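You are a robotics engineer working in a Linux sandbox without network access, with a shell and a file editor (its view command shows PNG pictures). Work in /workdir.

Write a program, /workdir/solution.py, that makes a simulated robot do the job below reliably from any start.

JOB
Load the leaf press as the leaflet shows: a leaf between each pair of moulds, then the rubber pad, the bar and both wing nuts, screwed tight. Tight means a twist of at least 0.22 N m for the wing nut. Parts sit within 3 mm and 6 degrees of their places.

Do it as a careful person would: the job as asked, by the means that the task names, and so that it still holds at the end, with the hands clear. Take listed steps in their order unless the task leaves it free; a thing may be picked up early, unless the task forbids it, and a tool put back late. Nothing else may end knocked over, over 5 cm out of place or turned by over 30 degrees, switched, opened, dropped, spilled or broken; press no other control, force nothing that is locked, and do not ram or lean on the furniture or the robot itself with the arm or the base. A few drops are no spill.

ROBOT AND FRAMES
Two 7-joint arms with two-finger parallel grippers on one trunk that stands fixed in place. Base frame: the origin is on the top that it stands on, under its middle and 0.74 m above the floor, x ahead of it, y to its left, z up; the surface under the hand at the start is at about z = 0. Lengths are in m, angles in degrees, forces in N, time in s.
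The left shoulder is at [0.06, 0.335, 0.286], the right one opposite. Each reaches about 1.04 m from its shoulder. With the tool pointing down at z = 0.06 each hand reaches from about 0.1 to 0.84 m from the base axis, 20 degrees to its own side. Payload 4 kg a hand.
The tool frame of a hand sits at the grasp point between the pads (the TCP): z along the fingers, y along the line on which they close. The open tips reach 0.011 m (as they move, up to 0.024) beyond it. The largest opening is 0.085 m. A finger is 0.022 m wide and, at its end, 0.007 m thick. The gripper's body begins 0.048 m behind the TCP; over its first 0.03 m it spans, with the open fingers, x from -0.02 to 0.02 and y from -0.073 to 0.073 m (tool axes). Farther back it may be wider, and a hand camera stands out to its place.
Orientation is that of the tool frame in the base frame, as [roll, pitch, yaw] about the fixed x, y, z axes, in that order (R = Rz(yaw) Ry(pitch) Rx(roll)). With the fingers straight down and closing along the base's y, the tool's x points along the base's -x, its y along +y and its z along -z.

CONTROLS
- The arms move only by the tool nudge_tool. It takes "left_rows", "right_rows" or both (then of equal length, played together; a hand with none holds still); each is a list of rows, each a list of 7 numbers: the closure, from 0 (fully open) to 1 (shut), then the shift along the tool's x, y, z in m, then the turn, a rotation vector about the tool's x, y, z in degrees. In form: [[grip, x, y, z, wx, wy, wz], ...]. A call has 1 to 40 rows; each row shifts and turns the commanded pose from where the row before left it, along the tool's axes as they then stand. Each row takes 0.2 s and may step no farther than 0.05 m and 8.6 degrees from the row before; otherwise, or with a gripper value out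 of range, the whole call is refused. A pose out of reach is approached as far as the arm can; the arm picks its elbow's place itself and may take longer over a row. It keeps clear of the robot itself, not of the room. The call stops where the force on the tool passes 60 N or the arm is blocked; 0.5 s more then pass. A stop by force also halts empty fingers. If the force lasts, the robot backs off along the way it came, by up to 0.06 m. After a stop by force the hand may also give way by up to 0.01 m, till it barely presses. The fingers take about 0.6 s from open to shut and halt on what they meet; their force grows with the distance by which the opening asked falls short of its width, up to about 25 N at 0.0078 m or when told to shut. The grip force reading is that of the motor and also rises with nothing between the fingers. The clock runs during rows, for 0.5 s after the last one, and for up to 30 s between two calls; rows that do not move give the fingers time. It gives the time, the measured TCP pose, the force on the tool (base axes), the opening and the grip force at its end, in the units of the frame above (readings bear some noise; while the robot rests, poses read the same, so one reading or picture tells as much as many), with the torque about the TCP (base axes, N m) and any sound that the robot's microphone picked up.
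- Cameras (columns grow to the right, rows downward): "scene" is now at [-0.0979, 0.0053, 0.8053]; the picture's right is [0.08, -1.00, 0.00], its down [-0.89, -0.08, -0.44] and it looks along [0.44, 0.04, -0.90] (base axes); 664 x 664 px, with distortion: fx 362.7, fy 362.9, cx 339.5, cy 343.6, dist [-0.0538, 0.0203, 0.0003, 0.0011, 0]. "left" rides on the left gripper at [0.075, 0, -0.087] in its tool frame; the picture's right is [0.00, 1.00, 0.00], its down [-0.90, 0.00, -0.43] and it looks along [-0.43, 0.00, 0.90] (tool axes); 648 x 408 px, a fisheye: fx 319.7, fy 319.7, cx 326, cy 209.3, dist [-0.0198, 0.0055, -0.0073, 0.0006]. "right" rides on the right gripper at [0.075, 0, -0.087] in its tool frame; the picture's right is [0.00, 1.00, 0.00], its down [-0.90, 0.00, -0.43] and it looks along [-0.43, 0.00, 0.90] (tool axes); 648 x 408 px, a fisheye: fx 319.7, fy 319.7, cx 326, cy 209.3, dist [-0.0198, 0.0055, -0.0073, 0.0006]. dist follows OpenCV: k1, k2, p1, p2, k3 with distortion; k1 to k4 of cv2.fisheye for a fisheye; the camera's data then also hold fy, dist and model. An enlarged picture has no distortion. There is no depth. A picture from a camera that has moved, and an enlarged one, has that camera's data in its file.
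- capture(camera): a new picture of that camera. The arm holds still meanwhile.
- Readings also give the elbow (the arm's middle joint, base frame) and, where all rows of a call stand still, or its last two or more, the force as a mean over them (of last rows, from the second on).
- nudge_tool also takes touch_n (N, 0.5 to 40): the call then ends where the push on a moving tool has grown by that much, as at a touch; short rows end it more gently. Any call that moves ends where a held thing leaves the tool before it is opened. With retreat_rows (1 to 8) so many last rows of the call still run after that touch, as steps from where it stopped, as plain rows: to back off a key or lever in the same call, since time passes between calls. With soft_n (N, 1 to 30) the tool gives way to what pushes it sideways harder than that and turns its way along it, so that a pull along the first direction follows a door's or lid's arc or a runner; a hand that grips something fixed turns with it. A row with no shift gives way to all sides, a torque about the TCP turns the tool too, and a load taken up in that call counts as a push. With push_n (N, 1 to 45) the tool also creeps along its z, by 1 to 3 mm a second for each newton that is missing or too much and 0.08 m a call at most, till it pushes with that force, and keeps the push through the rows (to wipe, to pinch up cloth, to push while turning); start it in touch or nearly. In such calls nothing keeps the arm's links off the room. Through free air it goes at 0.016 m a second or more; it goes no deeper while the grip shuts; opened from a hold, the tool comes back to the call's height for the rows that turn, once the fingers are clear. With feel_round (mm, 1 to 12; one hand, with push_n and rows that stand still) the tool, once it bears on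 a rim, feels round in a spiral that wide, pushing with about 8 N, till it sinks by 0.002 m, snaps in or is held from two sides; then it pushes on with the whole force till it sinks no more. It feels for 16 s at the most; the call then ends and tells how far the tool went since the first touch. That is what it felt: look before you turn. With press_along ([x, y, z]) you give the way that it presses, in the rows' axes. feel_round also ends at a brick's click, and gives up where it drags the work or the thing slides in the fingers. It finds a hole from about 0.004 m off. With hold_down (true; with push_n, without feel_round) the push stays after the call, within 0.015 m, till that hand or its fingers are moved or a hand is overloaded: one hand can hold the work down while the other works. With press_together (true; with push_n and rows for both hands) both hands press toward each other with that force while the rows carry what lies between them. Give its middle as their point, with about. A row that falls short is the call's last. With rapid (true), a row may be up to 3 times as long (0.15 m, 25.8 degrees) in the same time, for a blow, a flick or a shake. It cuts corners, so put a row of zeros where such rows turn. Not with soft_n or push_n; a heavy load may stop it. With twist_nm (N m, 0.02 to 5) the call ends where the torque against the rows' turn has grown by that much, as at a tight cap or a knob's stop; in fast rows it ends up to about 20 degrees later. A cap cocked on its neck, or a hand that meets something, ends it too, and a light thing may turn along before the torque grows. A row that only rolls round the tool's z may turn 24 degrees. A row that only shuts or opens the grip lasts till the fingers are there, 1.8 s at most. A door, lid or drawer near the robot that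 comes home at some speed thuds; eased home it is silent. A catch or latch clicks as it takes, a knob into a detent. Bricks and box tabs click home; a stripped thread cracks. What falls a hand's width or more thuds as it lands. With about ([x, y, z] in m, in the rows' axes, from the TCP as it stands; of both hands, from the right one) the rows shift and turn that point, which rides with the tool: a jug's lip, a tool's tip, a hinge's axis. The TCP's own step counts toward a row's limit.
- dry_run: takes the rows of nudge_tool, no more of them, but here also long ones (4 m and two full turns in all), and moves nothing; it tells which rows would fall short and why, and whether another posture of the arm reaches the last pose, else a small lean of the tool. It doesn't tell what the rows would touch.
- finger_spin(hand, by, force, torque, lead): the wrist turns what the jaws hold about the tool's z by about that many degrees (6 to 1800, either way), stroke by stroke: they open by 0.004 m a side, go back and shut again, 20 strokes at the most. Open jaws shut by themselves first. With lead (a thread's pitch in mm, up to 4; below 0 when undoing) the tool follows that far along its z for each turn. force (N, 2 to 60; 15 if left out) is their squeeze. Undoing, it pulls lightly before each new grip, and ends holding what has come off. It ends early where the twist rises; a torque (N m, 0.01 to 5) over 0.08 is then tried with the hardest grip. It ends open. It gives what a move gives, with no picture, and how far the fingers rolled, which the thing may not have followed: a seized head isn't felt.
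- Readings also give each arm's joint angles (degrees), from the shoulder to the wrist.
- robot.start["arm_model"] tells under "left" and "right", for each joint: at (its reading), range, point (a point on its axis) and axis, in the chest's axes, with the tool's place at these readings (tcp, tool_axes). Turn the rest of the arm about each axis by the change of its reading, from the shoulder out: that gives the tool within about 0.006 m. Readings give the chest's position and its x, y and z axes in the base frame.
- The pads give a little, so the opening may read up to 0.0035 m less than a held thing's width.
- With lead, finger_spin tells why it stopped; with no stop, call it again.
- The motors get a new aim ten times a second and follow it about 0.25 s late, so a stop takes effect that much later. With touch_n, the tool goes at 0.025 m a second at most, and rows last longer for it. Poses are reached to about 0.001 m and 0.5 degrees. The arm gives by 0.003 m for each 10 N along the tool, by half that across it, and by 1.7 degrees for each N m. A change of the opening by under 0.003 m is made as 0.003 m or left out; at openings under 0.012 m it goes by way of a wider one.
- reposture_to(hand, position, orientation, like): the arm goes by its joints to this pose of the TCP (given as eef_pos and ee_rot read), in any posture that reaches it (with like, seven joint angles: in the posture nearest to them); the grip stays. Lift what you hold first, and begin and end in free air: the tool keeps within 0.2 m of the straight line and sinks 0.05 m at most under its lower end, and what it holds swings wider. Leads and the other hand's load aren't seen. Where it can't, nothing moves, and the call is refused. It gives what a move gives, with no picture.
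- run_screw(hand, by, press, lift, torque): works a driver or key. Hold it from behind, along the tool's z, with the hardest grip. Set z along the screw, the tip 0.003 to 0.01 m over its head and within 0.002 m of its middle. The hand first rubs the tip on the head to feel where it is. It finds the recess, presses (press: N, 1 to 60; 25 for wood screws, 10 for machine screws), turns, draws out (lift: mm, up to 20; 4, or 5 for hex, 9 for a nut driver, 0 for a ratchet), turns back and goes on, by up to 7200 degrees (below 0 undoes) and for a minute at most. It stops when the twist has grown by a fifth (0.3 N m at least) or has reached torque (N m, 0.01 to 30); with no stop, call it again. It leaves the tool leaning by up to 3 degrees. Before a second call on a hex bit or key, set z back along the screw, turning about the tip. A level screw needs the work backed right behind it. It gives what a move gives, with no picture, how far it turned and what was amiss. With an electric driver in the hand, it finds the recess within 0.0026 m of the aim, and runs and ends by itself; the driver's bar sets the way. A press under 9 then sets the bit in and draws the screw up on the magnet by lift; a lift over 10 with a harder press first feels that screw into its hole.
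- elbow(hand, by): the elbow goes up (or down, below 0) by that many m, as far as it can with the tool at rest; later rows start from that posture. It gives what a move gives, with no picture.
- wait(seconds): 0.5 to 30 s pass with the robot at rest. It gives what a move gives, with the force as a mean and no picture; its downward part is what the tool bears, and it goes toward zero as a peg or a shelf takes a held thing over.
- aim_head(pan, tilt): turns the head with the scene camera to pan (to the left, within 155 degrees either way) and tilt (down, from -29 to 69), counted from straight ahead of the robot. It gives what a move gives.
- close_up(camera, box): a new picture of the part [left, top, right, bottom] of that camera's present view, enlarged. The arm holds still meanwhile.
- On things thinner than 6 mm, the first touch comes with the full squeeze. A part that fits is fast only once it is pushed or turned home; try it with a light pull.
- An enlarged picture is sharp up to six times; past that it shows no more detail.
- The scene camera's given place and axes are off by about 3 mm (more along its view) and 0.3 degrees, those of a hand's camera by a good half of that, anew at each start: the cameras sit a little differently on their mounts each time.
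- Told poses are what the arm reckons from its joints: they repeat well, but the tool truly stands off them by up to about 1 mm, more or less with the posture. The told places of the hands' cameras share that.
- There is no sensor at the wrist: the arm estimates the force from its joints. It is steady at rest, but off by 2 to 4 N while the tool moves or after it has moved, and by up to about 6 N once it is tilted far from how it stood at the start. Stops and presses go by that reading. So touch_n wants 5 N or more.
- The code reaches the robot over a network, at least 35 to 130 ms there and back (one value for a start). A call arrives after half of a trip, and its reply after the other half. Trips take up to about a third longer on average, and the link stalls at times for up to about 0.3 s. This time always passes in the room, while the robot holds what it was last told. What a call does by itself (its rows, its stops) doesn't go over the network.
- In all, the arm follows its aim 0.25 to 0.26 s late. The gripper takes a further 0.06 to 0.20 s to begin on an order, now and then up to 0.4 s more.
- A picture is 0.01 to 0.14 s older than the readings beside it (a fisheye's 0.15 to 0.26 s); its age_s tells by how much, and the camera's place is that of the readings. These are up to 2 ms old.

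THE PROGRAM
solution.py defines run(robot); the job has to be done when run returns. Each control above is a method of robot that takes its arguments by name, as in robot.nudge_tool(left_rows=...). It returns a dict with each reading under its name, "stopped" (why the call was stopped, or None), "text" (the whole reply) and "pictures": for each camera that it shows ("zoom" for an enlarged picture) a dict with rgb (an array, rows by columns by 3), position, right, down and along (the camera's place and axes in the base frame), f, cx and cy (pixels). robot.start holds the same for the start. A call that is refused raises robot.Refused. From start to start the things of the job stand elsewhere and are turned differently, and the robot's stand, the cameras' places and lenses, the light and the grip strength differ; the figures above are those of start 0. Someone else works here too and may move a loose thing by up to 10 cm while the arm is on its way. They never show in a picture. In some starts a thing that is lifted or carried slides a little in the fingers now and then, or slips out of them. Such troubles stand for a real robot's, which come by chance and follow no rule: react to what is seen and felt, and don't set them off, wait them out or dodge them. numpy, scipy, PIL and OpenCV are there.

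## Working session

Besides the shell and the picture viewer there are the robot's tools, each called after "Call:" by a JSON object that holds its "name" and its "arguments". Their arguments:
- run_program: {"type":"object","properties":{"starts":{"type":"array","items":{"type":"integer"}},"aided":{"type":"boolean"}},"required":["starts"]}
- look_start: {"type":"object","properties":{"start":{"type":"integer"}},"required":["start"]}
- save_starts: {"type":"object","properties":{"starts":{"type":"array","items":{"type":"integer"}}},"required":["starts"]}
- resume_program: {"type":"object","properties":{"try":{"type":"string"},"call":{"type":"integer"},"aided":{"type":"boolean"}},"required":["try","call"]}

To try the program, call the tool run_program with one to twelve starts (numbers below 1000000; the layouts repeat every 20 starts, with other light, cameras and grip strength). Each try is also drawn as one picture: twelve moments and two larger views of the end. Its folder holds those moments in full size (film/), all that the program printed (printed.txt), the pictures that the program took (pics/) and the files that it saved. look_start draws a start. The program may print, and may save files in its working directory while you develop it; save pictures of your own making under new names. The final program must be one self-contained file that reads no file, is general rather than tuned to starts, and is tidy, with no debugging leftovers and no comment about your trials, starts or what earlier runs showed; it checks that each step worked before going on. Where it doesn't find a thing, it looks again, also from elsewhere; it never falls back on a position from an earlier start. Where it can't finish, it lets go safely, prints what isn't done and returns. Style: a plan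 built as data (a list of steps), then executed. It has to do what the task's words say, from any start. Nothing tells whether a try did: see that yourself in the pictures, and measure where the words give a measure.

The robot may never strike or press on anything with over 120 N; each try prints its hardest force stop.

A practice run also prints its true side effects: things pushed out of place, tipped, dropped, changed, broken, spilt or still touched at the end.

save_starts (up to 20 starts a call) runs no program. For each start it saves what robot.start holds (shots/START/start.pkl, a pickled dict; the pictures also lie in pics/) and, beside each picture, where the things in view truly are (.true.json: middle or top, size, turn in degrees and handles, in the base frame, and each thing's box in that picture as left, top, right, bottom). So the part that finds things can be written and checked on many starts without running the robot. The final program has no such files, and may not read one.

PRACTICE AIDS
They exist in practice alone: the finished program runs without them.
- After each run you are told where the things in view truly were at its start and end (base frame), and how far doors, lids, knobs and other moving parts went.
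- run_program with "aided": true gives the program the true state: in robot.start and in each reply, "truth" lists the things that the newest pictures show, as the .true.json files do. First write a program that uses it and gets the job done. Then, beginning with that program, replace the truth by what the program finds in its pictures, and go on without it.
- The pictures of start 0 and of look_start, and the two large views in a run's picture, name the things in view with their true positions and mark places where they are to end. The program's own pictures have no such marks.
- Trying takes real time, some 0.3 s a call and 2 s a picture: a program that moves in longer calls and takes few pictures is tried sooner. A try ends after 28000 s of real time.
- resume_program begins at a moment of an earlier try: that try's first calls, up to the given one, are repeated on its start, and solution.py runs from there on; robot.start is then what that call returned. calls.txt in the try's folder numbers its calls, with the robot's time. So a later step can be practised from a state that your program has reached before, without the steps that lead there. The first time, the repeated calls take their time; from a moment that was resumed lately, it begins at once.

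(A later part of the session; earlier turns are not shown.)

```bash
cd /workdir && cat dev/src/d_find.py dev/src/b_parts.py
```

```text
# ---------------------------------------------------------------- finding things

def tint_of(view, points, table):
    red, green, blue = np.log((view.colour(points) + 4) / (table + 4))
    return green, red - green, green - blue


def has_tint(kind, frame, view, table):
    spots = rectangle(kind.length * 0.55, kind.width * (0.3 if kind is LEAF else 0.75))
    spots = np.vstack([spots, spots * [0.4, 1]])
    tint = tint_of(view, moved(frame, np.c_[spots, np.full(8, kind.height)]), table)
    return all(low <= value <= high for value, (low, high) in zip(tint, kind.tint))


def table_colour(chart):
    colours = chart.rgb[chart.seen]
    order = np.argsort(colours.sum(1))
    return np.median(colours[order[len(order) // 2:len(order) * 9 // 10]], 0)


def find_parts(kind, view, zone, half, rest=None, least=0.45):
    """The parts of a kind that a view shows lying in a zone, as (score, frame)."""
    rest = kind.rest if rest is None else rest
    step = 2 * MM if kind.length < 0.1 else 3 * MM
    chart = Chart(view, raised(zone, rest + kind.height), half, step)
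    if not chart.seen.any():
        return []
    table = table_colour(chart)
    yaws = np.arange(0, 180, min(10.0, np.degrees(4 * step / kind.length)))
    attitudes = [pose(z=-kind.height, yaw=yaw) for yaw in yaws]
    hits = [(score, frame) for score, frame in chart.match(kind.face, attitudes, 3 * kind.count + 9, kind.width / 2)
            if score > least and has_tint(kind, frame, view, table)]
    return [(score, fit(kind.face, frame, [view], FLAT, reach=1.5 * step)[0])
            for score, frame in distinct(kind, hits)]


def distinct(kind, hits):
    """The best of these (score, frame) that do not overlap."""
    kept = []
    for score, frame in sorted(hits, key=lambda hit: -hit[0]):
        if all(gap_between(frame, other) > kind.width * 0.9 for _, other in kept):
            kept.append((score, frame))
    return kept[:kind.count]


def by_holes(kind, frame, view):
    """A strip's frame, slid along its length to where a view shows one of its holes; or None."""
    hits = []
    for x in STUD_Y:
        hole = frame @ pose(x=x, z=kind.height)
        score, found = Chart(view, hole, (0.055, 0.012), 0.4 * MM).match(HOLE, [np.eye(4)])[0]
        hits.append((score, (inverse(hole) @ found)[0, 3]))
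    score, offset = max(hits)
    note("  hole %.1f %.2f" % (offset / MM, score))
    return frame @ pose(x=offset) if score > 0.3 else None


def find_press(view):
    chart = Chart(view, pose(0.35, 0, PLATE_TOP), (0.3, 0.45), 3 * MM)
    attitudes = [pose(z=-PLATE_TOP, yaw=yaw) for yaw in np.arange(-30, 30, 1.5)]
    inside = np.c_[np.vstack([rectangle(0.07, 0.26), rectangle(0.02, 0.2)]), np.full(8, PLATE_TOP)]
    for score, frame in chart.match(PRESS_FACE, attitudes, 5):
        if score > 0.5 and tint_of(view, moved(frame, inside), table_colour(chart))[0] < -0.35:
            return fit(PRESS_FACE, frame, [view], FLAT, reach=4 * MM)[0]
    return None


def find_leaflet(view, press):
    """The frame of the middle of the leaflet's foot, found by its print, or None."""
    step = 3
    chart = Chart(view, press @ pose(x=0.21) @ LEAFLET_LEAN @ pose(x=0.15), (0.27, 0.5), step * MM)
    tone = np.log(chart.rgb.mean(2) + 10)
    ink = np.clip(cv2.dilate(cv2.GaussianBlur(tone, (0, 0), 1.5), np.ones((15, 15))) - tone, 0, 0.7)
    pattern = np.zeros((300 // step, 420 // step), np.float32)
    for patch in LEAFLET_PRINT:
        cv2.fillPoly(pattern, [np.round((patch[:, ::-1] + [210, 0]) / step).astype(np.int32)], 1.0)
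    scores = cv2.matchTemplate(ink, cv2.GaussianBlur(pattern, (0, 0), 2), cv2.TM_CCOEFF_NORMED)
    row, column = np.unravel_index(scores.argmax(), scores.shape)
    if scores.max() < 0.4:
        return None
    sight = chart.points[row, column + 210 // step] - view.eye
    return pose(*(view.eye - sight * view.eye[2] / sight[2]), yaw=yaw_of(press))


def specks(view, zone, half, known, count=4):
    """Small, lone things on the table that no known solid accounts for, as (score, place).

    Their edges run every way, which tells them from the table's rim and from long shadows.
    """
    chart = Chart(view, raised(zone, 0.01), half, 1.5 * MM)
    points = chart.points[::2, ::2]
    on_table = view.eye + (points.reshape(-1, 3) - view.eye) * view.eye[2] / (view.eye[2] - 0.01)
    covered = np.zeros(len(on_table), bool)
    for frame, solid in known:
        covered |= solid.hides(moved(inverse(frame), on_table), moved(inverse(frame), view.eye))
    clear = cv2.dilate(covered.reshape(points.shape[:2]).astype(np.uint8), np.ones((7, 7))) == 0
    edges = chart.edges * np.linalg.norm(chart.edges, axis=2, keepdims=True)
    energy = cv2.blur(np.linalg.norm(edges, axis=2), (2, 2))[::2, ::2] * clear
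    edges = cv2.blur(edges, (2, 2))[::2, ::2] * clear[..., None]
    radius = np.hypot(*np.mgrid[-14:15, -14:15]) * 3
    core, ring = (mask / mask.sum() for mask in (radius < 18, (radius > 30) & (radius < 42)))
    score = cv2.filter2D(energy, -1, core - ring) - np.linalg.norm(cv2.filter2D(edges, -1, core), axis=2)
    places = []
    while len(places) < count and score.max() > 0.02:
        cell = np.unravel_index(score.argmax(), score.shape)
        places.append((float(score[cell]), points[cell]))
        cv2.circle(score, (int(cell[1]), int(cell[0])), 10, 0.0, -1)
    return places


def find_nut(view, place, floor=0.0):
    """The frame of a wing nut near a place, however it lies, and the fit's worth."""
    chart = Chart(view, pose(place[0], place[1], floor + 0.011), 0.04, 0.6 * MM)
    fits = []
    for rest in NUT_RESTS:
        frame = chart.match(NUT.shape, [pose(z=-0.011, yaw=yaw) @ rest for yaw in range(0, 360, 8)])[0][1]
        fits.append(best_fit(NUT.shape, [frame, *around(frame, MM)[1::2]], [view], FLAT, 1.5 * MM))
    return max(fits, key=lambda hit: hit[1])


def find_strays(kind, views, spot):
    """Moulds or nuts near a spot, however and on whatever they lie, as (support, frame)."""
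    rests = NUT_RESTS if kind is NUT else [
        *(kind.resting(roll) for roll in (0, 20, 45, 90)), *(kind.resting(pitch=pitch) for pitch in (20, 90))]
    attitudes = [pose(yaw=yaw, z=-Part(kind, rest).middle[2]) @ rest for rest in rests for yaw in range(0, 360, 10)]
    fits = []
    for view, height in itertools.product(views, np.arange(0.01, 0.08 if kind is NUT else 0.06, 0.015)):
        chart = Chart(view, pose(*spot[:2], height), 0.07 + kind.length / 2, kind.length / 40)
        for _, frame in chart.match(kind.body, attitudes, 4, kind.width / 2):
            frame, _ = fit(kind.body, frame, [view], FREE, kind.length / 16)
            frame, _ = fit(kind.body, frame, views, FREE, kind.length / 16)
            fits.append(fit(kind.body, frame, views, FREE, 1.5 * MM)[::-1])
    hits = [(support, right_way_up(kind, frame, views)) for support, frame in fits if support > 0.6]
    return [(support, frame) for support, frame in hits if Part(kind, frame).floor > -4 * MM]


def as_found(kind, frame):
    """The part with this frame, astray unless it lies on the table as it should."""
    part = Part(kind, frame)
    if kind is NUT:
        return Part(kind, frame, astray=part.floor > 4 * MM)
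    corners = kind.solids[0].starts
    for roll in (0, 90, -90, 180):
        rest = pose(*part.middle[:2], yaw=yaw_of(frame)) @ kind.resting(roll)
        if np.linalg.norm(moved(rest, corners) - moved(frame, corners), axis=1).max() < 4 * MM:
            return Part(kind, rest, astray=roll != 0)
    return Part(kind, frame, astray=True)


def right_way_up(kind, frame, views):
    """This frame of a mould or the same upside down, whichever its engraving bears out."""
    def evidence(way):
        support = fit(kind.engraving, way, views, SHIFT, 1.5 * MM)[1]
        return support - 0.5 if support else 0.0
    return max(frame, frame @ pose(z=kind.height, roll=180), key=evidence) if kind.engraving else frame
# ---------------------------------------------------------------- the things on the bench
# A part's origin is the middle of its underside, with x along its length.
# The press's x points away from the robot and its y along the row of seats.

SEAT_Y = (99 * MM, -99 * MM, 33 * MM, -33 * MM)
STUD_Y = (148 * MM, -148 * MM)
PLATE_TOP, POCKET_DEPTH, PAD_SEAT, BAR_SEAT, NUT_SEAT = np.array([16, 1.5, 42, 51, 66.5]) * MM
THREAD_START, STUD_TOP, THREAD_PITCH = np.array([74.3, 86, 1.25]) * MM


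def block(length, width, high, low=0.0, x=0.0, y=0.0):
    return Prism(rectangle(length, width, x, y), low, high)


def post(radius, high, low=0.0, x=0.0, y=0.0, corners=24):
    return Prism(circle(radius, x, y, corners), low, high)


def holes(radius, spread, height, weight):
    return [(circle(radius, end * spread), height, weight) for end in (1, -1)]


@dataclass(eq=False)
class Kind:
    """A sort of part. `face` serves to find it and `shape` to measure it from close by.

    `tint` bounds its brightness, red over green and green over blue, each as the
    logarithm of the ratio to the table's. `engraving` tells which way up a mould lies.
    """
    name: str
    count: int
    size: tuple
    face: Shape
    shape: Shape
    tint: tuple
    solids: list = None
    rest: float = 0.0
    engraving: Shape = None

    def __post_init__(self):
        self.solids = self.solids or [block(*self.size)]
        self.length, self.width, self.height = np.array(self.size) * MM
        self.body = Shape(self.solids[:1]) if self.engraving else self.shape

    def resting(self, roll=0.0, rock=0.0, pitch=0.0):
        """Its frame when it lies over the origin, rolled about its length and rocked about its axis."""
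        attitude = pose(roll=roll, pitch=pitch) @ pose(yaw=rock)
        corners = moved(attitude, np.vstack([solid.starts for solid in self.solids]))
        return pose(*-moved(attitude, [0, 0, self.height / 2])[:2], -corners[:, 2].min()) @ attitude


def strip(name, length, height, tint):
    body = [block(length, 40, height)]
    return Kind(name, 1, (length, 40, height), Shape(body, holes(5, 148, height, 1), spacing=3),
                Shape(body, holes(5, 148, height, 6), floor=height - 1), tint)


def wing(side):
    outline = np.array([[7.1, 2.4], [18.5, 9.1], [19.1, 10.5], [20.6, 19.5], [20.1, 21.5],
                        [17.8, 23], [13.2, 23], [11.7, 21.8], [7.1, 10.8]])
    return Prism(outline, -1.75, 1.75, pose(yaw=90 - 90 * side, roll=90))


LOWER_MARKS = [(rectangle(52.5, 30.6), 14, 0.5), (lens(49.7, 27), 12.5, 2)]
LOWER_PINS = [post(2.5, 22, 14, x=end * 33.5) for end in (1, -1)]
LOWER = Kind("lower mould", 4, (80, 44, 14),
             Shape(marks=[(rectangle(80, 44), 14, 1), (lens(49.7, 27), 13, 2)], spacing=2),
             Shape([block(80, 43.9, 14)], LOWER_MARKS, spacing=1, floor=12),
             ((-1.3, 0.4), (-0.15, 0.12), (-0.25, 0.12)), [block(80, 44, 14), *LOWER_PINS],
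             engraving=Shape(marks=LOWER_MARKS))
UPPER = Kind("upper mould", 4, (80, 44, 12),
             Shape(marks=[(rectangle(80, 44), 12, 1), *holes(3.3, 33.5, 12, 1)], spacing=2),
             Shape([block(80, 43.6, 12)], holes(3.3, 33.5, 12, 4), spacing=1, floor=11),
             ((-1.4, 0.6), (-0.1, 0.6), (0.25, 2.0)),
             engraving=Shape(marks=[(rectangle(52, 30), 0, 1), (lens(49.7, 27), 0, 1)]))
LEAF = Kind("leaf", 4, (50, 27, 1), Shape(marks=[(lens(50, 27), 1, 1)], spacing=2),
            Shape([Prism(lens(50, 27), 0, 1)], spacing=1),
            ((-2.2, -0.2), (-1.2, -0.2), (0.3, 2.0)), [Prism(lens(50, 27, 6), 0, 1)], rest=18 * MM)
PAD = strip("rubber pad", 326, 9, ((-1.6, 0.0), (0.55, 2.0), (-0.3, 0.6)))
BAR = strip("bar", 330, 16, ((-2.2, -0.35), (-0.9, -0.12), (-0.25, 0.3)))
HOLE = Shape(marks=[(circle(5), 0.01, 1)], spacing=0.7)
RACK = Kind("rack", 1, (220, 60, 6), Shape(marks=[(rectangle(220, 60), 6, 1)], spacing=3), None,
            ((-1.4, 0.1), (0.1, 0.6), (0.15, 1.0)),
            [block(220, 60, 6)] + [block(12, 36, 18, x=x) for x in (-84, -28, 28, 84)])
NUT_SOLIDS = [post(9.6, 11.2, corners=32), wing(1), wing(-1)]
NUT = Kind("wing nut", 2, (41, 19, 23), None,
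           Shape(NUT_SOLIDS, [(circle(4.3), 11.2, 2)], spacing=1), None, NUT_SOLIDS)
NUT_RESTS = [NUT.resting(*rest) for rest in ((0, 0), (90, 0), (90, 20), (90, -20), (122, 0))]

RIBS = [rib for y in np.array(SEAT_Y) / MM for side in (1, -1)
        for rib in (block(59.6, 2.1, 19.8, 16, y=y + side * 24.2),
                    block(3.5, 31.2, 19.8, 16, x=side * 42.9, y=y))]
STUDS = [post(4, 84.5, 16, y=y / MM) for y in STUD_Y]
STUD = Shape([post(4, -2, -40)], spacing=0.7, floor=-35)
PLATE = block(99.2, 329.3, 16)
PRESS_SOLIDS = [PLATE, block(22, 372, 10), *RIBS, *STUDS]
PRESS_FACE = Shape(marks=[(rectangle(100, 330), 16, 1)], spacing=3)
PRESS_SHAPE = Shape([PLATE, *RIBS, *STUDS], floor=15)

LEAFLET_LEAN = pose(pitch=-60)
LEAFLET_PRINT = [rectangle(18, 170, 283, 114)] + [
    rectangle(32, 112, x, y) for x in (44, 128, 218) for y in (-135, 0, 135)]
LEAFLET_SOLID = Prism(np.array([[0, 0], [155, 0], [155, 257], [148, 257]]), -210, 210, pose(roll=90))
TABLE_TOP = block(3000, 3000, 0, -100)
ROOM_SOLIDS = [block(100, 3000, 2000, x=450), block(3000, 100, 2000, y=670), block(3000, 800, 11, y=-1000),
               block(140, 200, 80, x=325, y=470)]
ROBOT_SOLIDS = [post(55, 900, corners=12)] + [post(52, 340, x=60, y=y, corners=12) for y in (330, -330)]


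@dataclass(eq=False)
class Part:
    """`astray`: it lies tumbled or on top of something. `unchecked`: its leaf needs a look."""
    kind: Kind
    frame: np.ndarray
    astray: bool = False
    unchecked: bool = False

    @property
    def shape(self):
        return self.kind.body if self.astray else self.kind.shape

    @property
    def solids(self):
        return [(self.frame, solid) for solid in self.kind.solids]

    @property
    def middle(self):
        return moved(self.frame, [0, 0, self.kind.height / 2])

    @property
    def floor(self):
        """The height of what it lies on."""
        return min(moved(self.frame, solid.starts)[:, 2].min() for solid in self.kind.solids)

    @property
    def fallen(self):
        return tilt_of(self.frame) > 45

    @property
    def rocked(self):
        return self.fallen and abs(self.frame[2, 0]) > 0.15


# ---------------------------------------------------------------- the hand

MOUNT = pose(0.075, 0, -0.087, pitch=-25.47) @ pose(yaw=90)
DOWN = pose(pitch=180)
WIDEST, FINGER_END = 0.0853, 0.007


def finger_pads():
    """The open finger pads in the tool's axes; they calibrate the hand's camera."""
    angle = np.radians(np.linspace(0, 90, 6))
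    arc = np.c_[6.1 + 4.87 * np.cos(angle), 5.3 + 4.87 * np.sin(angle)]
    outline = np.vstack([[[-10.97, -27], [10.97, -27]], arc, arc[::-1] * [-1, 1]])
    layers = [(42.6, 44.16), (44.16, 49.23), (-44.16, -42.6), (-49.23, -44.16)]
    return Shape([Prism(outline, *layer, pose(x=-0.2 * MM, z=0.3 * MM, roll=90)) for layer in layers], spacing=1, floor=-23)


PADS = finger_pads()


def tip_reach(opening):
    """How far the finger tips reach beyond the TCP; they swing on links as they shut."""
    return np.sqrt(0.0575 ** 2 - (0.037 - (WIDEST - opening) / 2) ** 2) - 0.0328


def hand_solids(opening):
    """What of the hand stands in its own camera's way."""
    inner, tip = opening / 2 / MM - 0.7, tip_reach(opening) / MM + 1
    solids = [block(44, 150, -47, -80)]
    for side in (1, -1):
        solids += [block(24, 15, tip, tip - 40, y=side * (inner + 7.5)),
                   block(34, 40, tip - 36, -60, y=side * (inner + 17))]
    return solids


@lru_cache(maxsize=64)
def hand_balls(opening):
    """The hand as balls (x, y, z, radius) in the tool's axes."""
    inner, tip = opening / 2 / MM, tip_reach(opening) / MM
    corners = np.array([(inner, tip, 9), (inner + 7, tip, 9), (inner + 13, tip - 6, 8),
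                        (inner + 13, tip - 27, 8), (inner + 14, tip - 36, 13.5),
                        (inner + 31, tip - 45, 13.5), (62 + inner / 6, -76, 13.5)])
    profile = [(inner, tip - 4, 11), (inner + 7, tip - 4, 11), (inner + 7, tip - 12, 11)]
    for a, b in zip(corners, corners[1:]):
        profile += list(np.linspace(a, b, int(abs(b[0] - a[0]) / 4 + abs(b[1] - a[1]) / 12) + 2))
    balls = [(x * half, side * y, z, 0) for y, z, half in profile
             for side in (1, -1) for x in np.linspace(-1, 1, 5)]
    balls += [(0, y, -67, 20) for y in (-20, 0, 20)] + [(0, 0, z, 46) for z in range(-110, -320, -40)]
    balls += [(78, 0, -100, 24), (55, 0, -108, 20)] + [(56, y, -165, 28) for y in (-28, 0, 28)]
    return np.array(balls) * MM
```

```bash
cd /workdir && cat dev/src/a_geometry.py dev/src/c_vision.py
```

```text
"""Load the leaf press: lower moulds, leaves, upper moulds, pad, bar and wing nuts.

Parts are found by fitting their edges to pictures. Grips are chosen against a model of
the bench and of the arms, and each step is checked by eye or by touch.
Lengths are in metres unless multiplied by MM; angles are in degrees.
"""
import itertools
from collections import Counter
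from contextlib import suppress
from dataclasses import dataclass
from functools import lru_cache

import cv2
import numpy as np
from scipy.spatial.transform import Rotation

MM = 0.001


class Trouble(Exception):
    """A step did not go as it should."""


# ---------------------------------------------------------------- geometry

def pose(x=0.0, y=0.0, z=0.0, yaw=0.0, pitch=0.0, roll=0.0):
    out = np.eye(4)
    out[:3, :3] = Rotation.from_euler("xyz", [roll, pitch, yaw], degrees=True).as_matrix()
    out[:3, 3] = x, y, z
    return out


def moved(frame, points):
    return np.asarray(points) @ frame[:3, :3].T + frame[:3, 3]


def inverse(frame):
    return np.linalg.inv(frame)


def raised(frame, height):
    return pose(z=height) @ frame


def yaw_of(frame):
    return np.degrees(np.arctan2(frame[1, 0], frame[0, 0]))


def levelled(frame):
    return pose(*frame[:3, 3], yaw=yaw_of(frame))


def tilt_of(frame):
    return np.degrees(np.arccos(np.clip(frame[2, 2], -1, 1)))


def turn_between(a, b):
    """Rotation vector from frame a to frame b, in the axes of a."""
    return Rotation.from_matrix(a[:3, :3].T @ b[:3, :3]).as_rotvec(degrees=True)


def gap_between(a, b):
    return np.linalg.norm(a[:2, 3] - b[:2, 3])


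def wrapped(angle, period=360.0):
    return (angle + period / 2) % period - period / 2


def unit(vectors):
    return vectors / np.maximum(np.linalg.norm(vectors, axis=-1, keepdims=True), 1e-12)


def rectangle(length, width, x=0.0, y=0.0):
    return np.array([[-1, -1], [1, -1], [1, 1], [-1, 1]]) * [length / 2, width / 2] + [x, y]


def circle(radius, x=0.0, y=0.0, corners=32):
    angle = np.arange(corners) * 2 * np.pi / corners
    return radius * np.stack([np.cos(angle), np.sin(angle)], 1) + [x, y]


def lens(length, width, corners=16):
    """Outline of a leaf, pointed at both ends."""
    u = np.linspace(-1, 1, corners + 1)[:-1]
    side = np.stack([u * length / 2, -width / 2 * (1 - np.abs(u) ** 2.06)], 1)
    return np.vstack([side, -side])


class Prism:
    """A convex solid: an anticlockwise outline (mm) between two heights (mm)."""

    def __init__(self, outline, low, high, frame=None):
        frame = np.eye(4) if frame is None else frame
        count = len(outline)
        foot = moved(frame, np.c_[outline, np.full(count, low)] * MM)
        top = moved(frame, np.c_[outline, np.full(count, high)] * MM)
        up = np.tile(frame[:3, 2], (count, 1))
        sides = unit(np.cross(np.roll(top, -1, 0) - top, up))
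        self.normals = np.vstack([sides, up[:1], -up[:1]])
        self.offsets = np.sum(self.normals * np.vstack([top, top[:1], foot[:1]]), 1)
        self.starts = np.vstack([top, foot, foot])
        self.ends = np.vstack([np.roll(top, -1, 0), np.roll(foot, -1, 0), top])
        self.faces = np.stack([np.vstack([sides] * 3),
                               np.vstack([up, -up, np.roll(sides, 1, 0)])], 1)

    def hides(self, points, eye):
        """Which points cannot be seen from the eye for this solid."""
        outside = points @ self.normals.T - self.offsets + 0.1 * MM
        rate = (eye - points) @ self.normals.T
        crossing = -outside / np.where(np.abs(rate) < 1e-12, 1e-12, rate)
        enters = np.where(rate < 0, crossing, 0.0).max(1)
        leaves = np.where(rate >= 0, crossing, 1.0).min(1)
        return enters < leaves

    def distance(self, points):
        return (points @ self.normals.T - self.offsets).max(-1)


class Shape:
    """What a thing looks like: the edges of its solids and the curves on its faces.

    A mark is (outline in mm, height in mm, weight); at height 0 it is on the underside.
    Edges lower than `floor` (mm) are left out, because shadows blur them.
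    """

    def __init__(self, solids=(), marks=(), spacing=1.5, floor=-np.inf):
        self.solids = list(solids)
        lines = [(a, b, faces, 1.0) for solid in self.solids
                 for a, b, faces in zip(solid.starts, solid.ends, solid.faces)]
        for outline, height, weight in marks:
            ring = np.c_[outline, np.full(len(outline), height)] * MM
            sides = np.array([[0, 0, 1.0], [0, 0, -1.0]]) * (1 if height > 0 else -1)
            lines += [(a, b, sides, weight) for a, b in zip(ring, np.roll(ring, -1, 0))]
        points, tangents, faces, weights = [], [], [], []
        for a, b, face_pair, weight in lines:
            length = np.linalg.norm(b - a) / (spacing * MM)
            count = max(1, round(length))
            for share in (np.arange(count) + 0.5) / count:
                points.append(a + share * (b - a))
                tangents.append(unit(b - a))
                faces.append(face_pair)
                weights.append(weight * length / count)
        keep = np.array(points)[:, 2] > floor * MM
        self.points, self.tangents, self.faces, self.weights = (
            np.array(v)[keep] for v in (points, tangents, faces, weights))
        bend = np.sum(self.faces[:, 0] * self.faces[:, 1], 1)
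        self.crease, self.drawn = bend < 0.5, bend < -0.99

    def outline(self, frame, eye, hidden_by=()):
        """Visible edge points, tangents and weights, in the thing's own axes."""
        own_eye = moved(inverse(frame), eye)
        facing = np.einsum("nkj,nj->nk", self.faces, own_eye - self.points) > 0
        seen = np.where(self.crease, facing.any(1), facing[:, 0] != facing[:, 1])
        seen = np.where(self.drawn, facing[:, 0], seen)
        for solid in self.solids:
            seen &= self.drawn | ~solid.hides(self.points, own_eye)
        for place, solid in hidden_by:
            back = inverse(place)
            seen &= ~solid.hides(moved(back @ frame, self.points), moved(back, eye))
        return self.points[seen], self.tangents[seen], self.weights[seen]


# ---------------------------------------------------------------- pictures

class View:
    """A picture with its camera, standing at `frame` or else where the robot says."""

    def __init__(self, picture, frame=None, hidden_by=()):
        self.picture, self.frame, self.hidden_by = picture, frame, list(hidden_by)
        self.rgb = np.asarray(picture["rgb"], np.float32)
        if frame is None:
            u, _, v = np.linalg.svd(np.array([picture[k] for k in ("right", "down", "along")]).T)
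            self.frame = pose(*picture["position"])
            self.frame[:3, :3] = u @ v
        self.eye = self.frame[:3, 3]
        self.smooth = cv2.GaussianBlur(self.rgb, (0, 0), 0.8)

    def project(self, points):
        return project(self.picture, moved(inverse(self.frame), points))

    def shows(self, pixels, margin=3):
        height, width = self.rgb.shape[:2]
        return np.all((pixels >= margin) & (pixels < [width - margin, height - margin]), -1)

    def at(self, pixels):
        pixels = pixels.astype(np.float32)
        return cv2.remap(self.smooth, pixels[..., 0], pixels[..., 1], cv2.INTER_CUBIC,
                         borderMode=cv2.BORDER_REPLICATE)

    def visible(self, points):
        seen = self.shows(self.project(points))
        for place, solid in self.hidden_by:
            back = inverse(place)
            seen &= ~solid.hides(moved(back, points), moved(back, self.eye))
        return seen

    def greens(self):
        """This view with green as its only contrast, which tells a leaf from its imprint."""
        red, green, blue = np.log(self.rgb + 8).transpose(2, 0, 1)
        rgb = np.dstack([100 + 80 * (2 * green - red - blue)] * 3)
        return View({**self.picture, "rgb": rgb}, self.frame, self.hidden_by)

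    def colour(self, points):
        return np.median(self.at(self.project(points)[None])[0], 0)


def project(lens_data, points):
    """Pixels of points given in a camera's axes."""
    flat = points[..., :2] / np.maximum(points[..., 2:], 1e-3)
    k = lens_data.get("dist")
    if k is not None and lens_data.get("model") == "fisheye":
        angle = np.arctan2(np.linalg.norm(points[..., :2], axis=-1, keepdims=True), points[..., 2:])
        angle = np.minimum(angle, 1.4)
        flat = unit(points[..., :2]) * angle * np.polyval([*k[::-1], 1], angle ** 2)
    elif k is not None:
        x, y = flat[..., 0], flat[..., 1]
        r2 = x * x + y * y
        gain = np.polyval([k[4], k[1], k[0], 1], np.minimum(r2, 3.0))
        flat = np.stack([x * gain + 2 * k[2] * x * y + k[3] * (r2 + 2 * x * x),
                         y * gain + 2 * k[3] * x * y + k[2] * (r2 + 2 * y * y)], -1)
    focal = [lens_data["f"], lens_data.get("fy", lens_data["f"])]
    return flat * focal + [lens_data["cx"], lens_data["cy"]]


class Chart:
    """A view redrawn square to the xy plane of a frame, true for things in that plane."""

    def __init__(self, view, frame, half, step):
        self.view, self.frame, self.step = view, frame, step
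        counts = np.round(np.broadcast_to(half, 2) / step).astype(int)
        grid = np.mgrid[-counts[0]:counts[0] + 1, -counts[1]:counts[1] + 1].transpose(1, 2, 0)
        self.grid = np.dstack([grid * step, np.zeros(grid.shape[:2])])
        self.points = moved(frame, self.grid)
        self.rgb = np.maximum(view.at(view.project(self.points)), 0)
        seen = view.visible(self.points.reshape(-1, 3)).reshape(grid.shape[:2])
        self.seen = cv2.erode(seen.astype(np.uint8), np.ones((5, 5))) > 0
        level = np.median(self.rgb[self.seen]) if self.seen.any() else 100.0
        tone = cv2.GaussianBlur(np.log(self.rgb + 0.3 * level + 1), (0, 0), 0.8)
        dx, dy = cv2.Sobel(tone, -1, 0, 1), cv2.Sobel(tone, -1, 1, 0)
        edges = np.dstack([(dx * dx - dy * dy).sum(2), 2 * (dx * dy).sum(2)])
        size = np.linalg.norm(edges, axis=2)
        grain = np.median(size[self.seen]) if self.seen.any() else 1.0
        self.edges = (edges * (self.seen / (size + 12 * grain + 1e-4))[..., None]).astype(np.float32)

    def match(self, shape, attitudes, count=1, apart=0.02):
        """Best places (score, frame) for a shape, tried in these attitudes to the chart."""
        best = np.full(self.seen.shape, -1.0, np.float32)
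        which = np.zeros(self.seen.shape, int)
        eye = moved(inverse(self.frame), self.view.eye)

        def on_chart(points):
            return (eye + (points - eye) * eye[2] / (eye[2] - points[:, 2:]))[:, :2]

        for index, attitude in enumerate(attitudes):
            points, tangents, weights = shape.outline(attitude, eye)
            spots = on_chart(moved(attitude, points))
            along = on_chart(moved(attitude, points + tangents * MM)) - spots
            weights = weights * np.linalg.norm(along, axis=1)
            angle = 2 * np.arctan2(along[:, 1], along[:, 0])
            cells = np.round(spots / self.step).astype(int)
            reach = np.abs(cells).max(0)
            kernel = np.zeros((*(2 * reach + 1), 2), np.float32)
            np.add.at(kernel, tuple((cells + reach).T),
                      -np.c_[np.cos(angle), np.sin(angle)] * (weights / weights.sum())[:, None])
            score = sum(cv2.filter2D(self.edges[..., k], -1, kernel[..., k],
                                     borderType=cv2.BORDER_CONSTANT) for k in (0, 1))
            which[score > best] = index
            best = np.maximum(best, score)
        found = []
        for _ in range(count):
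            cell = np.unravel_index(best.argmax(), best.shape)
            found.append((float(best[cell]), self.frame @ pose(*self.grid[cell]) @ attitudes[which[cell]]))
            cv2.circle(best, (int(cell[1]), int(cell[0])), int(apart / self.step), -1.0, -1)
        return found


def edge_offsets(view, points, tangents, reach):
    """How far the picture's edges lie off these edge points, across them, in pixels."""
    pixels = view.project(points)
    along = view.project(points + tangents * 0.1 * MM) - pixels
    scale = view.picture["f"] / np.linalg.norm(points - view.eye, axis=1).mean()
    foreshortening = np.linalg.norm(along, axis=1) / (0.1 * MM * scale)
    along = unit(along)
    across = along[:, ::-1] * [1, -1]
    reach = max(reach * scale, 1.5)
    steps = np.arange(-np.ceil(reach) - 2, np.ceil(reach) + 2.25, 0.5)
    lines = pixels[:, None] + steps[None, :, None] * across[:, None]
    profile = sum(view.at(lines + k * along[:, None]) for k in (-2, -1, 0, 1, 2)) / 5
    slope = np.linalg.norm(profile[:, 2:] - profile[:, :-2], axis=2)
    steps = steps[1:-1]
    peaks = np.zeros_like(slope)
    middle = slope[:, 1:-1]
    peaks[:, 1:-1] = middle * (middle >= slope[:, :-2]) * (middle > slope[:, 2:])
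    pick = (peaks * np.exp(-(steps / reach) ** 2)).argmax(1).clip(1, len(steps) - 2)
    rows = np.arange(len(pick))
    before, peak, after = (slope[rows, pick + k] for k in (-1, 0, 1))
    offsets = steps[pick] + 0.25 * ((after - before) / np.maximum(2 * peak - before - after, 1e-6)).clip(-1, 1)
    clarity = peaks[rows, pick] ** 2 / (peaks[rows, pick] ** 2 + (0.02 * profile.mean((1, 2)) + 1.5) ** 2)
    return pixels, across, offsets, clarity, np.minimum(foreshortening, 1) * view.shows(pixels), scale


# The ways in which a thing may move in a fit: rows of a shift and a turn, in the base axes.
FREE = np.eye(6)
FLAT, LEVEL, SHIFT = FREE[[0, 1, 5]], FREE[[0, 1, 2, 5]], FREE[:3]


def nudged(frame, change):
    """The frame shifted and turned (radians) about its origin, along the base axes."""
    out = frame.copy()
    out[:3, :3] = Rotation.from_rotvec(change[3:]).as_matrix() @ frame[:3, :3]
    out[:3, 3] += change[:3]
    return out


def fit(shape, frame, views, freedom=LEVEL, reach=2 * MM, stiffness=0.02):
    """Move a shape until its edges lie on the pictures' edges.

    Returns the frame and the share of its visible edges that the pictures bear out.
    """
    prior = stiffness * freedom ** 2 @ [1e6, 1e6, 1e6, 1e3, 1e3, 1e3]
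    total, support = np.zeros(len(freedom)), 0.0
    for width in np.geomspace(reach, 0.35 * MM, 8):
        rows, errors, weights, agree, whole = [], [], [], 0.0, 1e-9
        for view in views:
            points, tangents, weight = shape.outline(frame, view.eye, view.hidden_by)
            if len(points) < 8:
                continue
            pixels, across, offsets, clarity, shown, scale = edge_offsets(
                view, moved(frame, points), tangents @ frame[:3, :3].T, width)
            shifts = [view.project(moved(nudged(frame, 1e-5 * way), points)) - pixels for way in freedom]
            rows.append(np.einsum("knj,nj->nk", shifts, across) / 1e-5)
            errors.append(offsets)
            spread = max(0.5 * width * scale, 0.7)
            weights.append(weight * shown * clarity / (1 + (offsets / spread) ** 2))
            agree += np.sum(weight * shown * clarity * (np.abs(offsets) < max(0.4 * MM * scale, 1.2)))
            whole += np.sum(weight * shown)
        if whole < 5:
            return frame, 0.0
        rows, errors, weights = np.vstack(rows), np.hstack(errors), np.hstack(weights)
        step = np.linalg.solve(rows.T @ (rows * weights[:, None]) + np.diag(prior),
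                               rows.T @ (weights * errors) - prior * total)
        total += step
        frame, support = nudged(frame, step @ freedom), agree / whole
    return frame, support


def best_fit(shape, starts, views, freedom=LEVEL, reach=2 * MM):
    """The best of the fits from several starts; parallel edges mislead a single one.

    The starts are tried a few at a time, until the pictures bear one out well.
    """
    best = (starts[0], 0.0)
    for first in range(0, len(starts), 7):
        fits = [fit(shape, start, views, freedom, reach) for start in starts[first:first + 7]]
        best = max([best, *fits], key=lambda hit: hit[1])
        if best[1] > 0.78:
            break
    return best


def around(frame, *spreads):
    """A frame and rings of frames round it."""
    return [frame] + [pose(*shift) @ frame for spread in spreads for shift in circle(spread, corners=6)]
```

```bash
cd /workdir && cat dev/src/e_arm.py dev/src/f_planner.py; cat dev/rec.py; cat dev/ed.py
```

```text
# ---------------------------------------------------------------- the arms

UPPER_ARM, FOREARM, WRIST_TO_TCP = 0.4208, 0.3143, 0.3095
AT_REST = pose(yaw=180) @ DOWN


class Link:
    """The robot's controls, with its latest readings."""

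    def __init__(self, robot):
        self.robot, self.readings = robot, dict(robot.start)

    def call(self, control, **arguments):
        reply = getattr(self.robot, control)(**arguments)
        self.readings.update(reply)
        return reply

    def picture(self, camera, box=None):
        if box is None:
            return self.call("capture", camera=camera)["pictures"][camera]
        return self.call("close_up", camera=camera, box=[float(v) for v in box])["pictures"]["zoom"]


class Reach:
    """What an arm can do with its elbow up.

    A stance is the wrist's bearing, distance and height from the shoulder, the tool's
    lean and its twist. Blending stances gives paths that keep within the joints' ranges.
    """

    def __init__(self, shoulder):
        self.shoulder = np.asarray(shoulder)

    def stance(self, tool):
        wrist = moved(tool, [0, 0, -WRIST_TO_TCP]) - self.shoulder
        bearing = np.degrees(np.arctan2(wrist[1], wrist[0]))
        local = (pose(yaw=-bearing) @ tool)[:3, :3]
        lean = unit(np.cross([0, 0, -1], local[:, 2])) * np.degrees(np.arccos(np.clip(-local[2, 2], -1, 1)))
        upright = AT_REST[:3, :3].T @ Rotation.from_rotvec(-lean, degrees=True).as_matrix() @ local
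        return np.array([bearing, np.hypot(*wrist[:2]), wrist[2], *lean[:2], yaw_of(upright)])

    def tool(self, stance):
        bearing, radius, height, lean_x, lean_y, twist = stance
        lean = pose(x=radius, z=height)
        lean[:3, :3] = Rotation.from_rotvec([lean_x, lean_y, 0], degrees=True).as_matrix()
        return pose(*self.shoulder, yaw=bearing) @ lean @ AT_REST @ pose(z=WRIST_TO_TCP, yaw=twist)

    def joints(self, tool):
        """Joint angles, each counted about its link or about the arm's left."""
        bearing, radius, height, *_, twist = self.stance(tool)
        span = np.hypot(radius, height)
        elbow = np.arccos(np.clip((span ** 2 - UPPER_ARM ** 2 - FOREARM ** 2) / (2 * UPPER_ARM * FOREARM), -1, 1))
        lift = np.arctan2(radius, height) - np.arctan2(FOREARM * np.sin(elbow), UPPER_ARM + FOREARM * np.cos(elbow))
        lift, elbow = np.degrees([lift, elbow])
        hand = inverse(pose(yaw=bearing, pitch=lift + elbow)) @ tool @ pose(yaw=180)
        roll = wrapped(np.degrees(np.arctan2(hand[1, 2], hand[0, 2])), 180)
        hand = pose(yaw=-roll) @ hand
        bend = np.degrees(np.arctan2(hand[0, 2], hand[2, 2]))
        spin = twist + wrapped(yaw_of(pose(pitch=-bend) @ hand) - twist)
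        return np.array([bearing, lift, 0.0, elbow, roll, bend, spin])

    def margin(self, tool):
        """Degrees by which the hardest-pressed joint stays within its range."""
        bearing, _, _, elbow, _, bend, spin = self.joints(tool)
        return min(3 * (95 - abs(bearing)), 3 * (145 - elbow), elbow - 15, 117 - abs(bend), 175 - abs(spin))


class Arm:
    """One arm with its gripper and its camera."""

    def __init__(self, link, side):
        self.link, self.side = link, side
        self.outward = 1 if side == "left" else -1
        joints = link.readings["arm_model"][side]["point"]
        self.reach = Reach(np.add(link.readings["chest position"], [*joints[0][:2], joints[1][2]]))
        self.lens = link.readings["pictures"][side]
        self.mount, self.closure = MOUNT, 0.0
        self.parking = self.reach.tool([min(0, 10 * self.outward), 0.42, 0.36, 0, 0, 0])

    def reading(self, name):
        return self.link.readings[f"{self.side}_{name}"]

    @property
    def tool(self):
        roll, pitch, yaw = self.reading("ee_rot")
        return pose(*self.reading("eef_pos"), yaw, pitch, roll)

    @property
    def opening(self):
        return self.reading("opening")

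    @property
    def contorted(self):
        """Whether the elbow or the wrist has swung over to where the joints soon run out."""
        return max(abs(self.reading("joint angles")[k]) for k in (2, 4)) > 95

    def rows_through(self, frames, pace):
        """Rows that lead through these frames; a frame given twice is a pause."""
        rows, at = [], self.tool
        for goal in frames:
            shift, turn = goal[:3, 3] - at[:3, 3], turn_between(at, goal)
            count = 1 + int(max(np.linalg.norm(shift) / pace, np.linalg.norm(turn) / 8.4))
            for k in range(count):
                axes = at[:3, :3] @ Rotation.from_rotvec(turn * k / count, degrees=True).as_matrix()
                rows.append([self.closure, *(axes.T @ shift / count), *(turn / count)])
            at = goal
        return rows

    def play(self, rows, **options):
        """Run rows; returns why they were stopped, or None."""
        for first in range(0, len(rows), 40):
            chunk = np.array(rows[first:first + 40], float).tolist()
            stopped = self.link.call("nudge_tool", **{f"{self.side}_rows": chunk}, **options)["stopped"]
            if stopped:
                return stopped
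        return None

    def move(self, *frames, pace=0.036, **options):
        return self.play(self.rows_through(frames, pace), **options)

    def steer(self, goal, span=0.0):
        """Move to a pose in free air and correct until the readings bear it out.

        Something held that reaches `span` from the tool has its ends brought right, too.
        """
        for gain in (1.0, 0.7, 0.7, 0.7, 0.7, 0.7):
            shift, turn = (goal - self.tool)[:3, 3], np.radians(goal[:3, :3] @ turn_between(self.tool, goal))
            if np.linalg.norm([*shift, *(0.02 * turn), 0.7 * span * turn[2]]) < 0.55 * MM:
                break
            if self.move(nudged(self.tool, gain * np.r_[shift, turn]), pace=0.015):
                raise Trouble(f"the {self.side} hand was stopped")

    def rise(self, height):
        """Go straight up, slowly at first."""
        start = self.tool
        rows = self.rows_through([raised(start, min(height, 0.02))], 0.007)
        self.play(rows + self.rows_through([raised(start, max(height - 0.02, 0))], 0.03))
        self.settle()

    def roll(self, angle, pace=12.0, advance=0.0):
        """Rows that turn the tool about its own axis."""
        count = int(abs(angle) / pace + 0.999)
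        return [[self.closure, 0, 0, advance / count, 0, 0, angle / count] for _ in range(count)]

    def press_down(self, force, rows, **options):
        down = self.tool[:3, :3].T @ [0, 0, -1]
        return self.play(rows, push_n=force, press_along=down.tolist(), **options)

    def still(self, count=1):
        return [[self.closure, 0, 0, 0, 0, 0, 0]] * count

    def set_opening(self, opening):
        self.closure = float(np.clip(1 - opening / WIDEST, 0, 1))
        self.play(self.still(2))

    def settle(self):
        self.link.call("wait", seconds=0.5)

    def reposture(self, tool):
        mirror = self.outward * np.array([-1, 1, 1, 1, 1, 1, 1])
        like = self.reach.joints(tool) * np.where(np.arange(7) % 2, 1, mirror)
        angles = Rotation.from_matrix(tool[:3, :3]).as_euler("xyz", degrees=True)
        self.link.call("reposture_to", hand=self.side, position=tool[:3, 3].tolist(),
                       orientation=angles.tolist(), like=like.tolist())
        self.settle()

    def unwind(self):
        """Go well up and back to the usual posture."""
        for _ in range(6):
            if self.tool[2, 3] < 0.25:
                self.rise(0.28 - self.tool[2, 3])
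        if self.tool[2, 3] < 0.17:
            raise Trouble(f"the {self.side} arm cannot get free")
        self.reposture(self.parking)

    def viewpoint(self, point, distance, yaw, lean=0.0):
        """The tool's pose from which the camera looks at a point from this far."""
        attitude = pose(yaw=yaw) @ DOWN @ pose(pitch=lean)
        return pose(*(point - moved(attitude @ self.mount, [0, 0, distance]))) @ attitude

    def look(self, around=None, radius=0.05, hidden_by=()):
        """A view from the hand's camera, enlarged round a point if one is given."""
        camera, box = self.tool @ self.mount, None
        if around is not None:
            local = moved(inverse(camera), around)
            box = box_round(self.lens, project(self.lens, local), radius / np.linalg.norm(local))
        own = [(self.tool, solid) for solid in hand_solids(self.opening)]
        return View(self.link.picture(self.side, box), camera, own + list(hidden_by))

    def calibrate(self):
        """Find how the camera sits on the hand from where it sees the open fingers."""
        view = View(self.link.picture(self.side, [166, 200, 486, 400]), MOUNT)
        shifts = itertools.product((0, -3, 3), (0, -2, 2, -4, 4), (0, -4, 4))
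        starts = [pose(*shift) for shift in np.array(sorted(shifts, key=np.linalg.norm)) * MM]
        pads, support = fit(PADS, best_fit(PADS, starts, [view], SHIFT)[0], [view], SHIFT, stiffness=0.001)
        note("  calibrated", pads[:3, 3] / MM, "%.2f" % support)
        self.mount = inverse(pads) @ MOUNT
        return support > 0.75


def box_round(lens_data, pixel, angle):
    size = np.array(lens_data["rgb"].shape[1::-1])
    half = min(lens_data["f"] * angle, size.min() / 2)
    middle = np.clip(pixel, half, size - half)
    return [*(middle - half), *(middle + half)]
# ---------------------------------------------------------------- choosing grips and routes

class Obstacles:
    """Solids, each with the frame it stands in, to measure clearances against."""

    def __init__(self, solids):
        normals = [solid.normals @ frame[:3, :3].T for frame, solid in solids]
        self.offsets = np.hstack([solid.offsets + turned @ frame[:3, 3]
                                  for (frame, solid), turned in zip(solids, normals)])
        self.first = np.cumsum([0] + [len(turned) for turned in normals[:-1]])
        self.normals = np.vstack(normals)

    def gaps(self, tools, balls):
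        """The least gap to each solid of balls that ride on a tool through these frames."""
        least = np.inf
        for tool in tools:
            depth = self.normals @ moved(tool, balls[:, :3]).T - self.offsets[:, None]
            least = np.minimum(least, (np.maximum.reduceat(depth, self.first) - balls[:, 3]).min(1))
        return least


def part_balls(kind, frame):
    """Points over the underside and the top of a part."""
    along = np.linspace(-0.5, 0.5, int(kind.length / 0.008) + 2) * kind.length
    points = list(itertools.product(along, np.linspace(-0.5, 0.5, 5) * kind.width, (0, kind.height)))
    return np.c_[moved(frame, points), np.zeros(len(points))]


@dataclass(eq=False)
class Grip:
    """Where the tool stands in a part's axes, how wide it holds, and how awkward that is."""
    tool: np.ndarray
    width: float
    slack: float
    cost: float
    leeway: float = 5 * MM

    @property
    def opening(self):
        return min(self.width + self.slack, WIDEST)

    @property
    def release(self):
        return min(self.width + self.leeway, WIDEST)


def grips_across(turn, width, tip, leans, offsets=(0,), cost=0.0, slacks=(12, 5), leeway=5):
    """Grips on a level part with the finger tips `tip` over its underside (all in mm)."""
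    grips = []
    for flip, lean, offset, slack in itertools.product((0, 180), leans, offsets, slacks):
        corner = 9 * abs(np.sin(np.radians(lean)))
        tips = pose(z=(tip + corner) * MM, yaw=turn + flip) @ pose(x=offset * MM) @ DOWN @ pose(pitch=lean)
        grips.append(Grip(tips @ pose(z=-tip_reach(width * MM)), width * MM, slack * MM,
                          cost + (lean / 20) ** 2 + abs(offset) / 10 + 0.5 * (slack < 8), leeway * MM))
    return grips


LEANS = (0, 12, -12, 24, -24, 34, -34)
AWKWARD = 12
HUB_WIDTH, HUB_TURN = 17.7 * MM, -22.5
GRIPS = {
    LOWER: grips_across(90, 80, 5.5, LEANS, slacks=[5]) + grips_across(0, 44, 5.5, LEANS, (0, 14, -14), 0.3),
    UPPER: grips_across(90, 80, 3, LEANS, slacks=[5]) + grips_across(0, 44, 3, LEANS, (0, 14, -14), 0.3),
    LEAF: grips_across(0, 27, -3.5, (0, 12, -12), leeway=1.6),
    PAD: grips_across(0, 40, 1.5, LEANS),
    BAR: grips_across(0, 40, 2.5, LEANS),
    NUT: grips_across(HUB_TURN, HUB_WIDTH / MM, 1.5, (0, 12, -12, 24, -24), slacks=[14]),
}


def beyond_wings(nut, distance):
    """A frame on the table under a fallen nut's axis, this far from its foot, with x toward the foot."""
    heading = np.degrees(np.arctan2(-nut.frame[1, 2], -nut.frame[0, 2]))
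    return pose(*moved(nut.frame, [0, 0, distance])[:2], nut.floor, heading)


def slanted(lean, width, clearance):
    """A tool that leans over the origin, with the lowest corner of its finger tips just over it."""
    tips = DOWN @ pose(pitch=-lean) @ pose(x=-np.clip(lean / 3, -11, 11) * MM)
    lowest = moved(tips, np.array([[11, 0, 0], [-11, 0, 0]]) * MM)[:, 2].min()
    return raised(tips, clearance - lowest) @ pose(z=-tip_reach(width))


def wing_grips(nut):
    """Grips on the wing tips of a fallen nut."""
    spot = inverse(nut.frame) @ beyond_wings(nut, 19 * MM)
    return [Grip(spot @ slanted(lean, NUT.length, 0.4 * MM) @ pose(yaw=flip), NUT.length - MM, 14 * MM,
                 abs(lean - 40) / 30)
            for lean in (-25, -12, 0, 12, 25, 35, 45, 55) for flip in (0, 180)]


def tumbled_grips(kind):
    """Grips on a mould from all round, which serve to turn it over."""
    faces = np.eye(4), pose(z=kind.height, roll=180)
    ways = [(pose(yaw=90), kind.length, 5 * MM, 0.0)] + [
        (pose(x=x), kind.width, 9 * MM, 0.5 + 30 * abs(x)) for x in (0, 0.014, -0.014, 0.026, -0.026)]
    return [Grip(face @ way @ slanted(lean, width, 2.5 * MM) @ pose(yaw=flip), width, slack, cost + (lean / 40) ** 2)
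            for face in faces for way, width, slack, cost in ways for lean in range(-60, 61, 15) for flip in (0, 180)]


def grips_on(part):
    if part.kind is NUT:
        return wing_grips(part) if part.fallen else GRIPS[NUT]
    return tumbled_grips(part.kind) if part.astray else GRIPS[part.kind]


@dataclass(eq=False)
class Transfer:
    """A way to take a part and to put it down."""
    arm: Arm
    part: Part
    grip: Grip
    place: np.ndarray
    cost: float

    @property
    def pick(self):
        return self.part.frame @ self.grip.tool


def strain(arm, tool, obstacles, opening):
    """The cost of lowering a hand to a pose: high near joint limits and obstacles."""
    margin = min(arm.reach.margin(tool), arm.reach.margin(raised(tool, 0.07)))
    if margin < 4 or tool[2, 2] > -0.5:
        return np.inf
    gaps = obstacles.gaps([raised(tool, height) for height in (0, 0.02, 0.045)], hand_balls(opening)) / MM
    if gaps.min() < 0.3:
        return np.inf
    return (max(0, 40 - margin) / 20) ** 2 + np.sum(np.maximum(0, 7 - gaps) ** 2) / 25


def crossing(arm, point):
    """The cost of reaching over to the other arm's side."""
    return (max(0.0, -arm.outward * point[1]) / 0.04) ** 2


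def best_transfer(arms, part, places, obstacles):
    """The cheapest way to bring a part to one of the places (frame, cost), or None."""
    best = None
    for grip, arm in itertools.product(sorted(grips_on(part), key=lambda g: g.cost), arms):
        if best and grip.cost >= best.cost:
            break
        taking = grip.cost + crossing(arm, part.middle) + strain(arm, part.frame @ grip.tool, obstacles, grip.opening)
        for place, extra in places:
            if taking + extra < (best.cost if best else np.inf):
                cost = taking + extra + strain(arm, place @ grip.tool, obstacles, grip.release)
                if cost < (best.cost if best else np.inf):
                    best = Transfer(arm, part, grip, place, cost)
    return best


def route(reach, start, goal, obstacles, balls):
    """Frames that lead up, across and down to a goal, as low as is safe, pausing at the corners."""
    best = (-np.inf, None)
    for rise, tuck in itertools.product((0, 0.02, 0.04, 0.06, 0.09, 0.12, 0.16), (0, 0.05, 0.11)):
        top = min(max(start[2, 3], goal[2, 3]), 0.2) + rise
        a, b = (reach.stance(raised(end, max(0, top - end[2, 3]))) for end in (start, goal))
        shares = np.linspace(0, 1, 3 * int(np.max(np.abs(b - a) / [3.5, 0.03, 0.03, 7, 7, 7.5])) + 4)
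        stances = a + shares[:, None] * (b - a)
        stances[:, 1] -= np.clip(stances[:, 1] - 0.28, 0, tuck) * np.sin(np.pi * shares)
        path = [reach.tool(stance) for stance in stances]
        gap = obstacles.gaps(path, balls).min()
        if gap > best[0] + MM:
            best = (gap, [path[0], *path[::3], path[-1], goal])
        if gap > 0.02:
            break
    return best[1]
import pickle, traceback
np.set_printoptions(precision=2,suppress=True,linewidth=170)
def fmt(F): return '[%.1f %.1f %.1f | %.1f t%.1f]'%(*(F[:3,3]*1000),yaw_of(F),tilt_of(F))
KINDS={k.name:k for k in (LOWER,UPPER,LEAF,PAD,BAR,RACK,NUT)}
STATES={}
def save(bench):
    STATES[REC[0].n]=([a.mount for a in bench.arms],bench.press,bench.leaflet,[(p.kind.name,p.frame.copy()) for p in bench.loose],[(p.kind.name,p.frame.copy()) for p in bench.placed],[a.closure for a in bench.arms])
    pickle.dump(STATES,open('states.pkl','wb'))
class Recorder:
    def __init__(s,robot):
        s.robot=robot; s.start=robot.start; s.Refused=robot.Refused; s.n=0; s.f=open('rec.pkl','wb'); s.dump(dict(robot.start))
    def dump(s,o): pickle.dump(o,s.f); s.f.flush()
    def __getattr__(s,name):
        def call(**k):
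            s.n+=1
            try: o=getattr(s.robot,name)(**k)
            except s.Refused as e: s.dump((name,k,str(e))); raise
            s.dump((name,k,dict(o)))
            for l in o['text'].split('\n'):
                if 'sound' in l or 'heard' in l: note('  SOUND',l)
            return o
        return call
_print=print; REC=[None]
def note(*a):
    with open('log.txt','a') as f: _print('%3d'%(REC[0].n if REC[0] else 0),*a,file=f)
def print(*a): note('!!',*a); _print(*a)
_run=run
def run(robot):
    REC[0]=Recorder(robot)
    try: _run(REC[0])
    except Exception: note(traceback.format_exc()); _print(traceback.format_exc()[-300:])
def edit(p,*pairs):
    p='/workdir/dev/src/'+p; s=open(p).read()
    for a,b in pairs:
        if isinstance(a,tuple):
            i=s.index(a[0]); a=s[i:s.index(a[1],i) if a[1] else None]
        assert a in s,a
        s=s.replace(a,b)
    open(p,'w').write(s)
```

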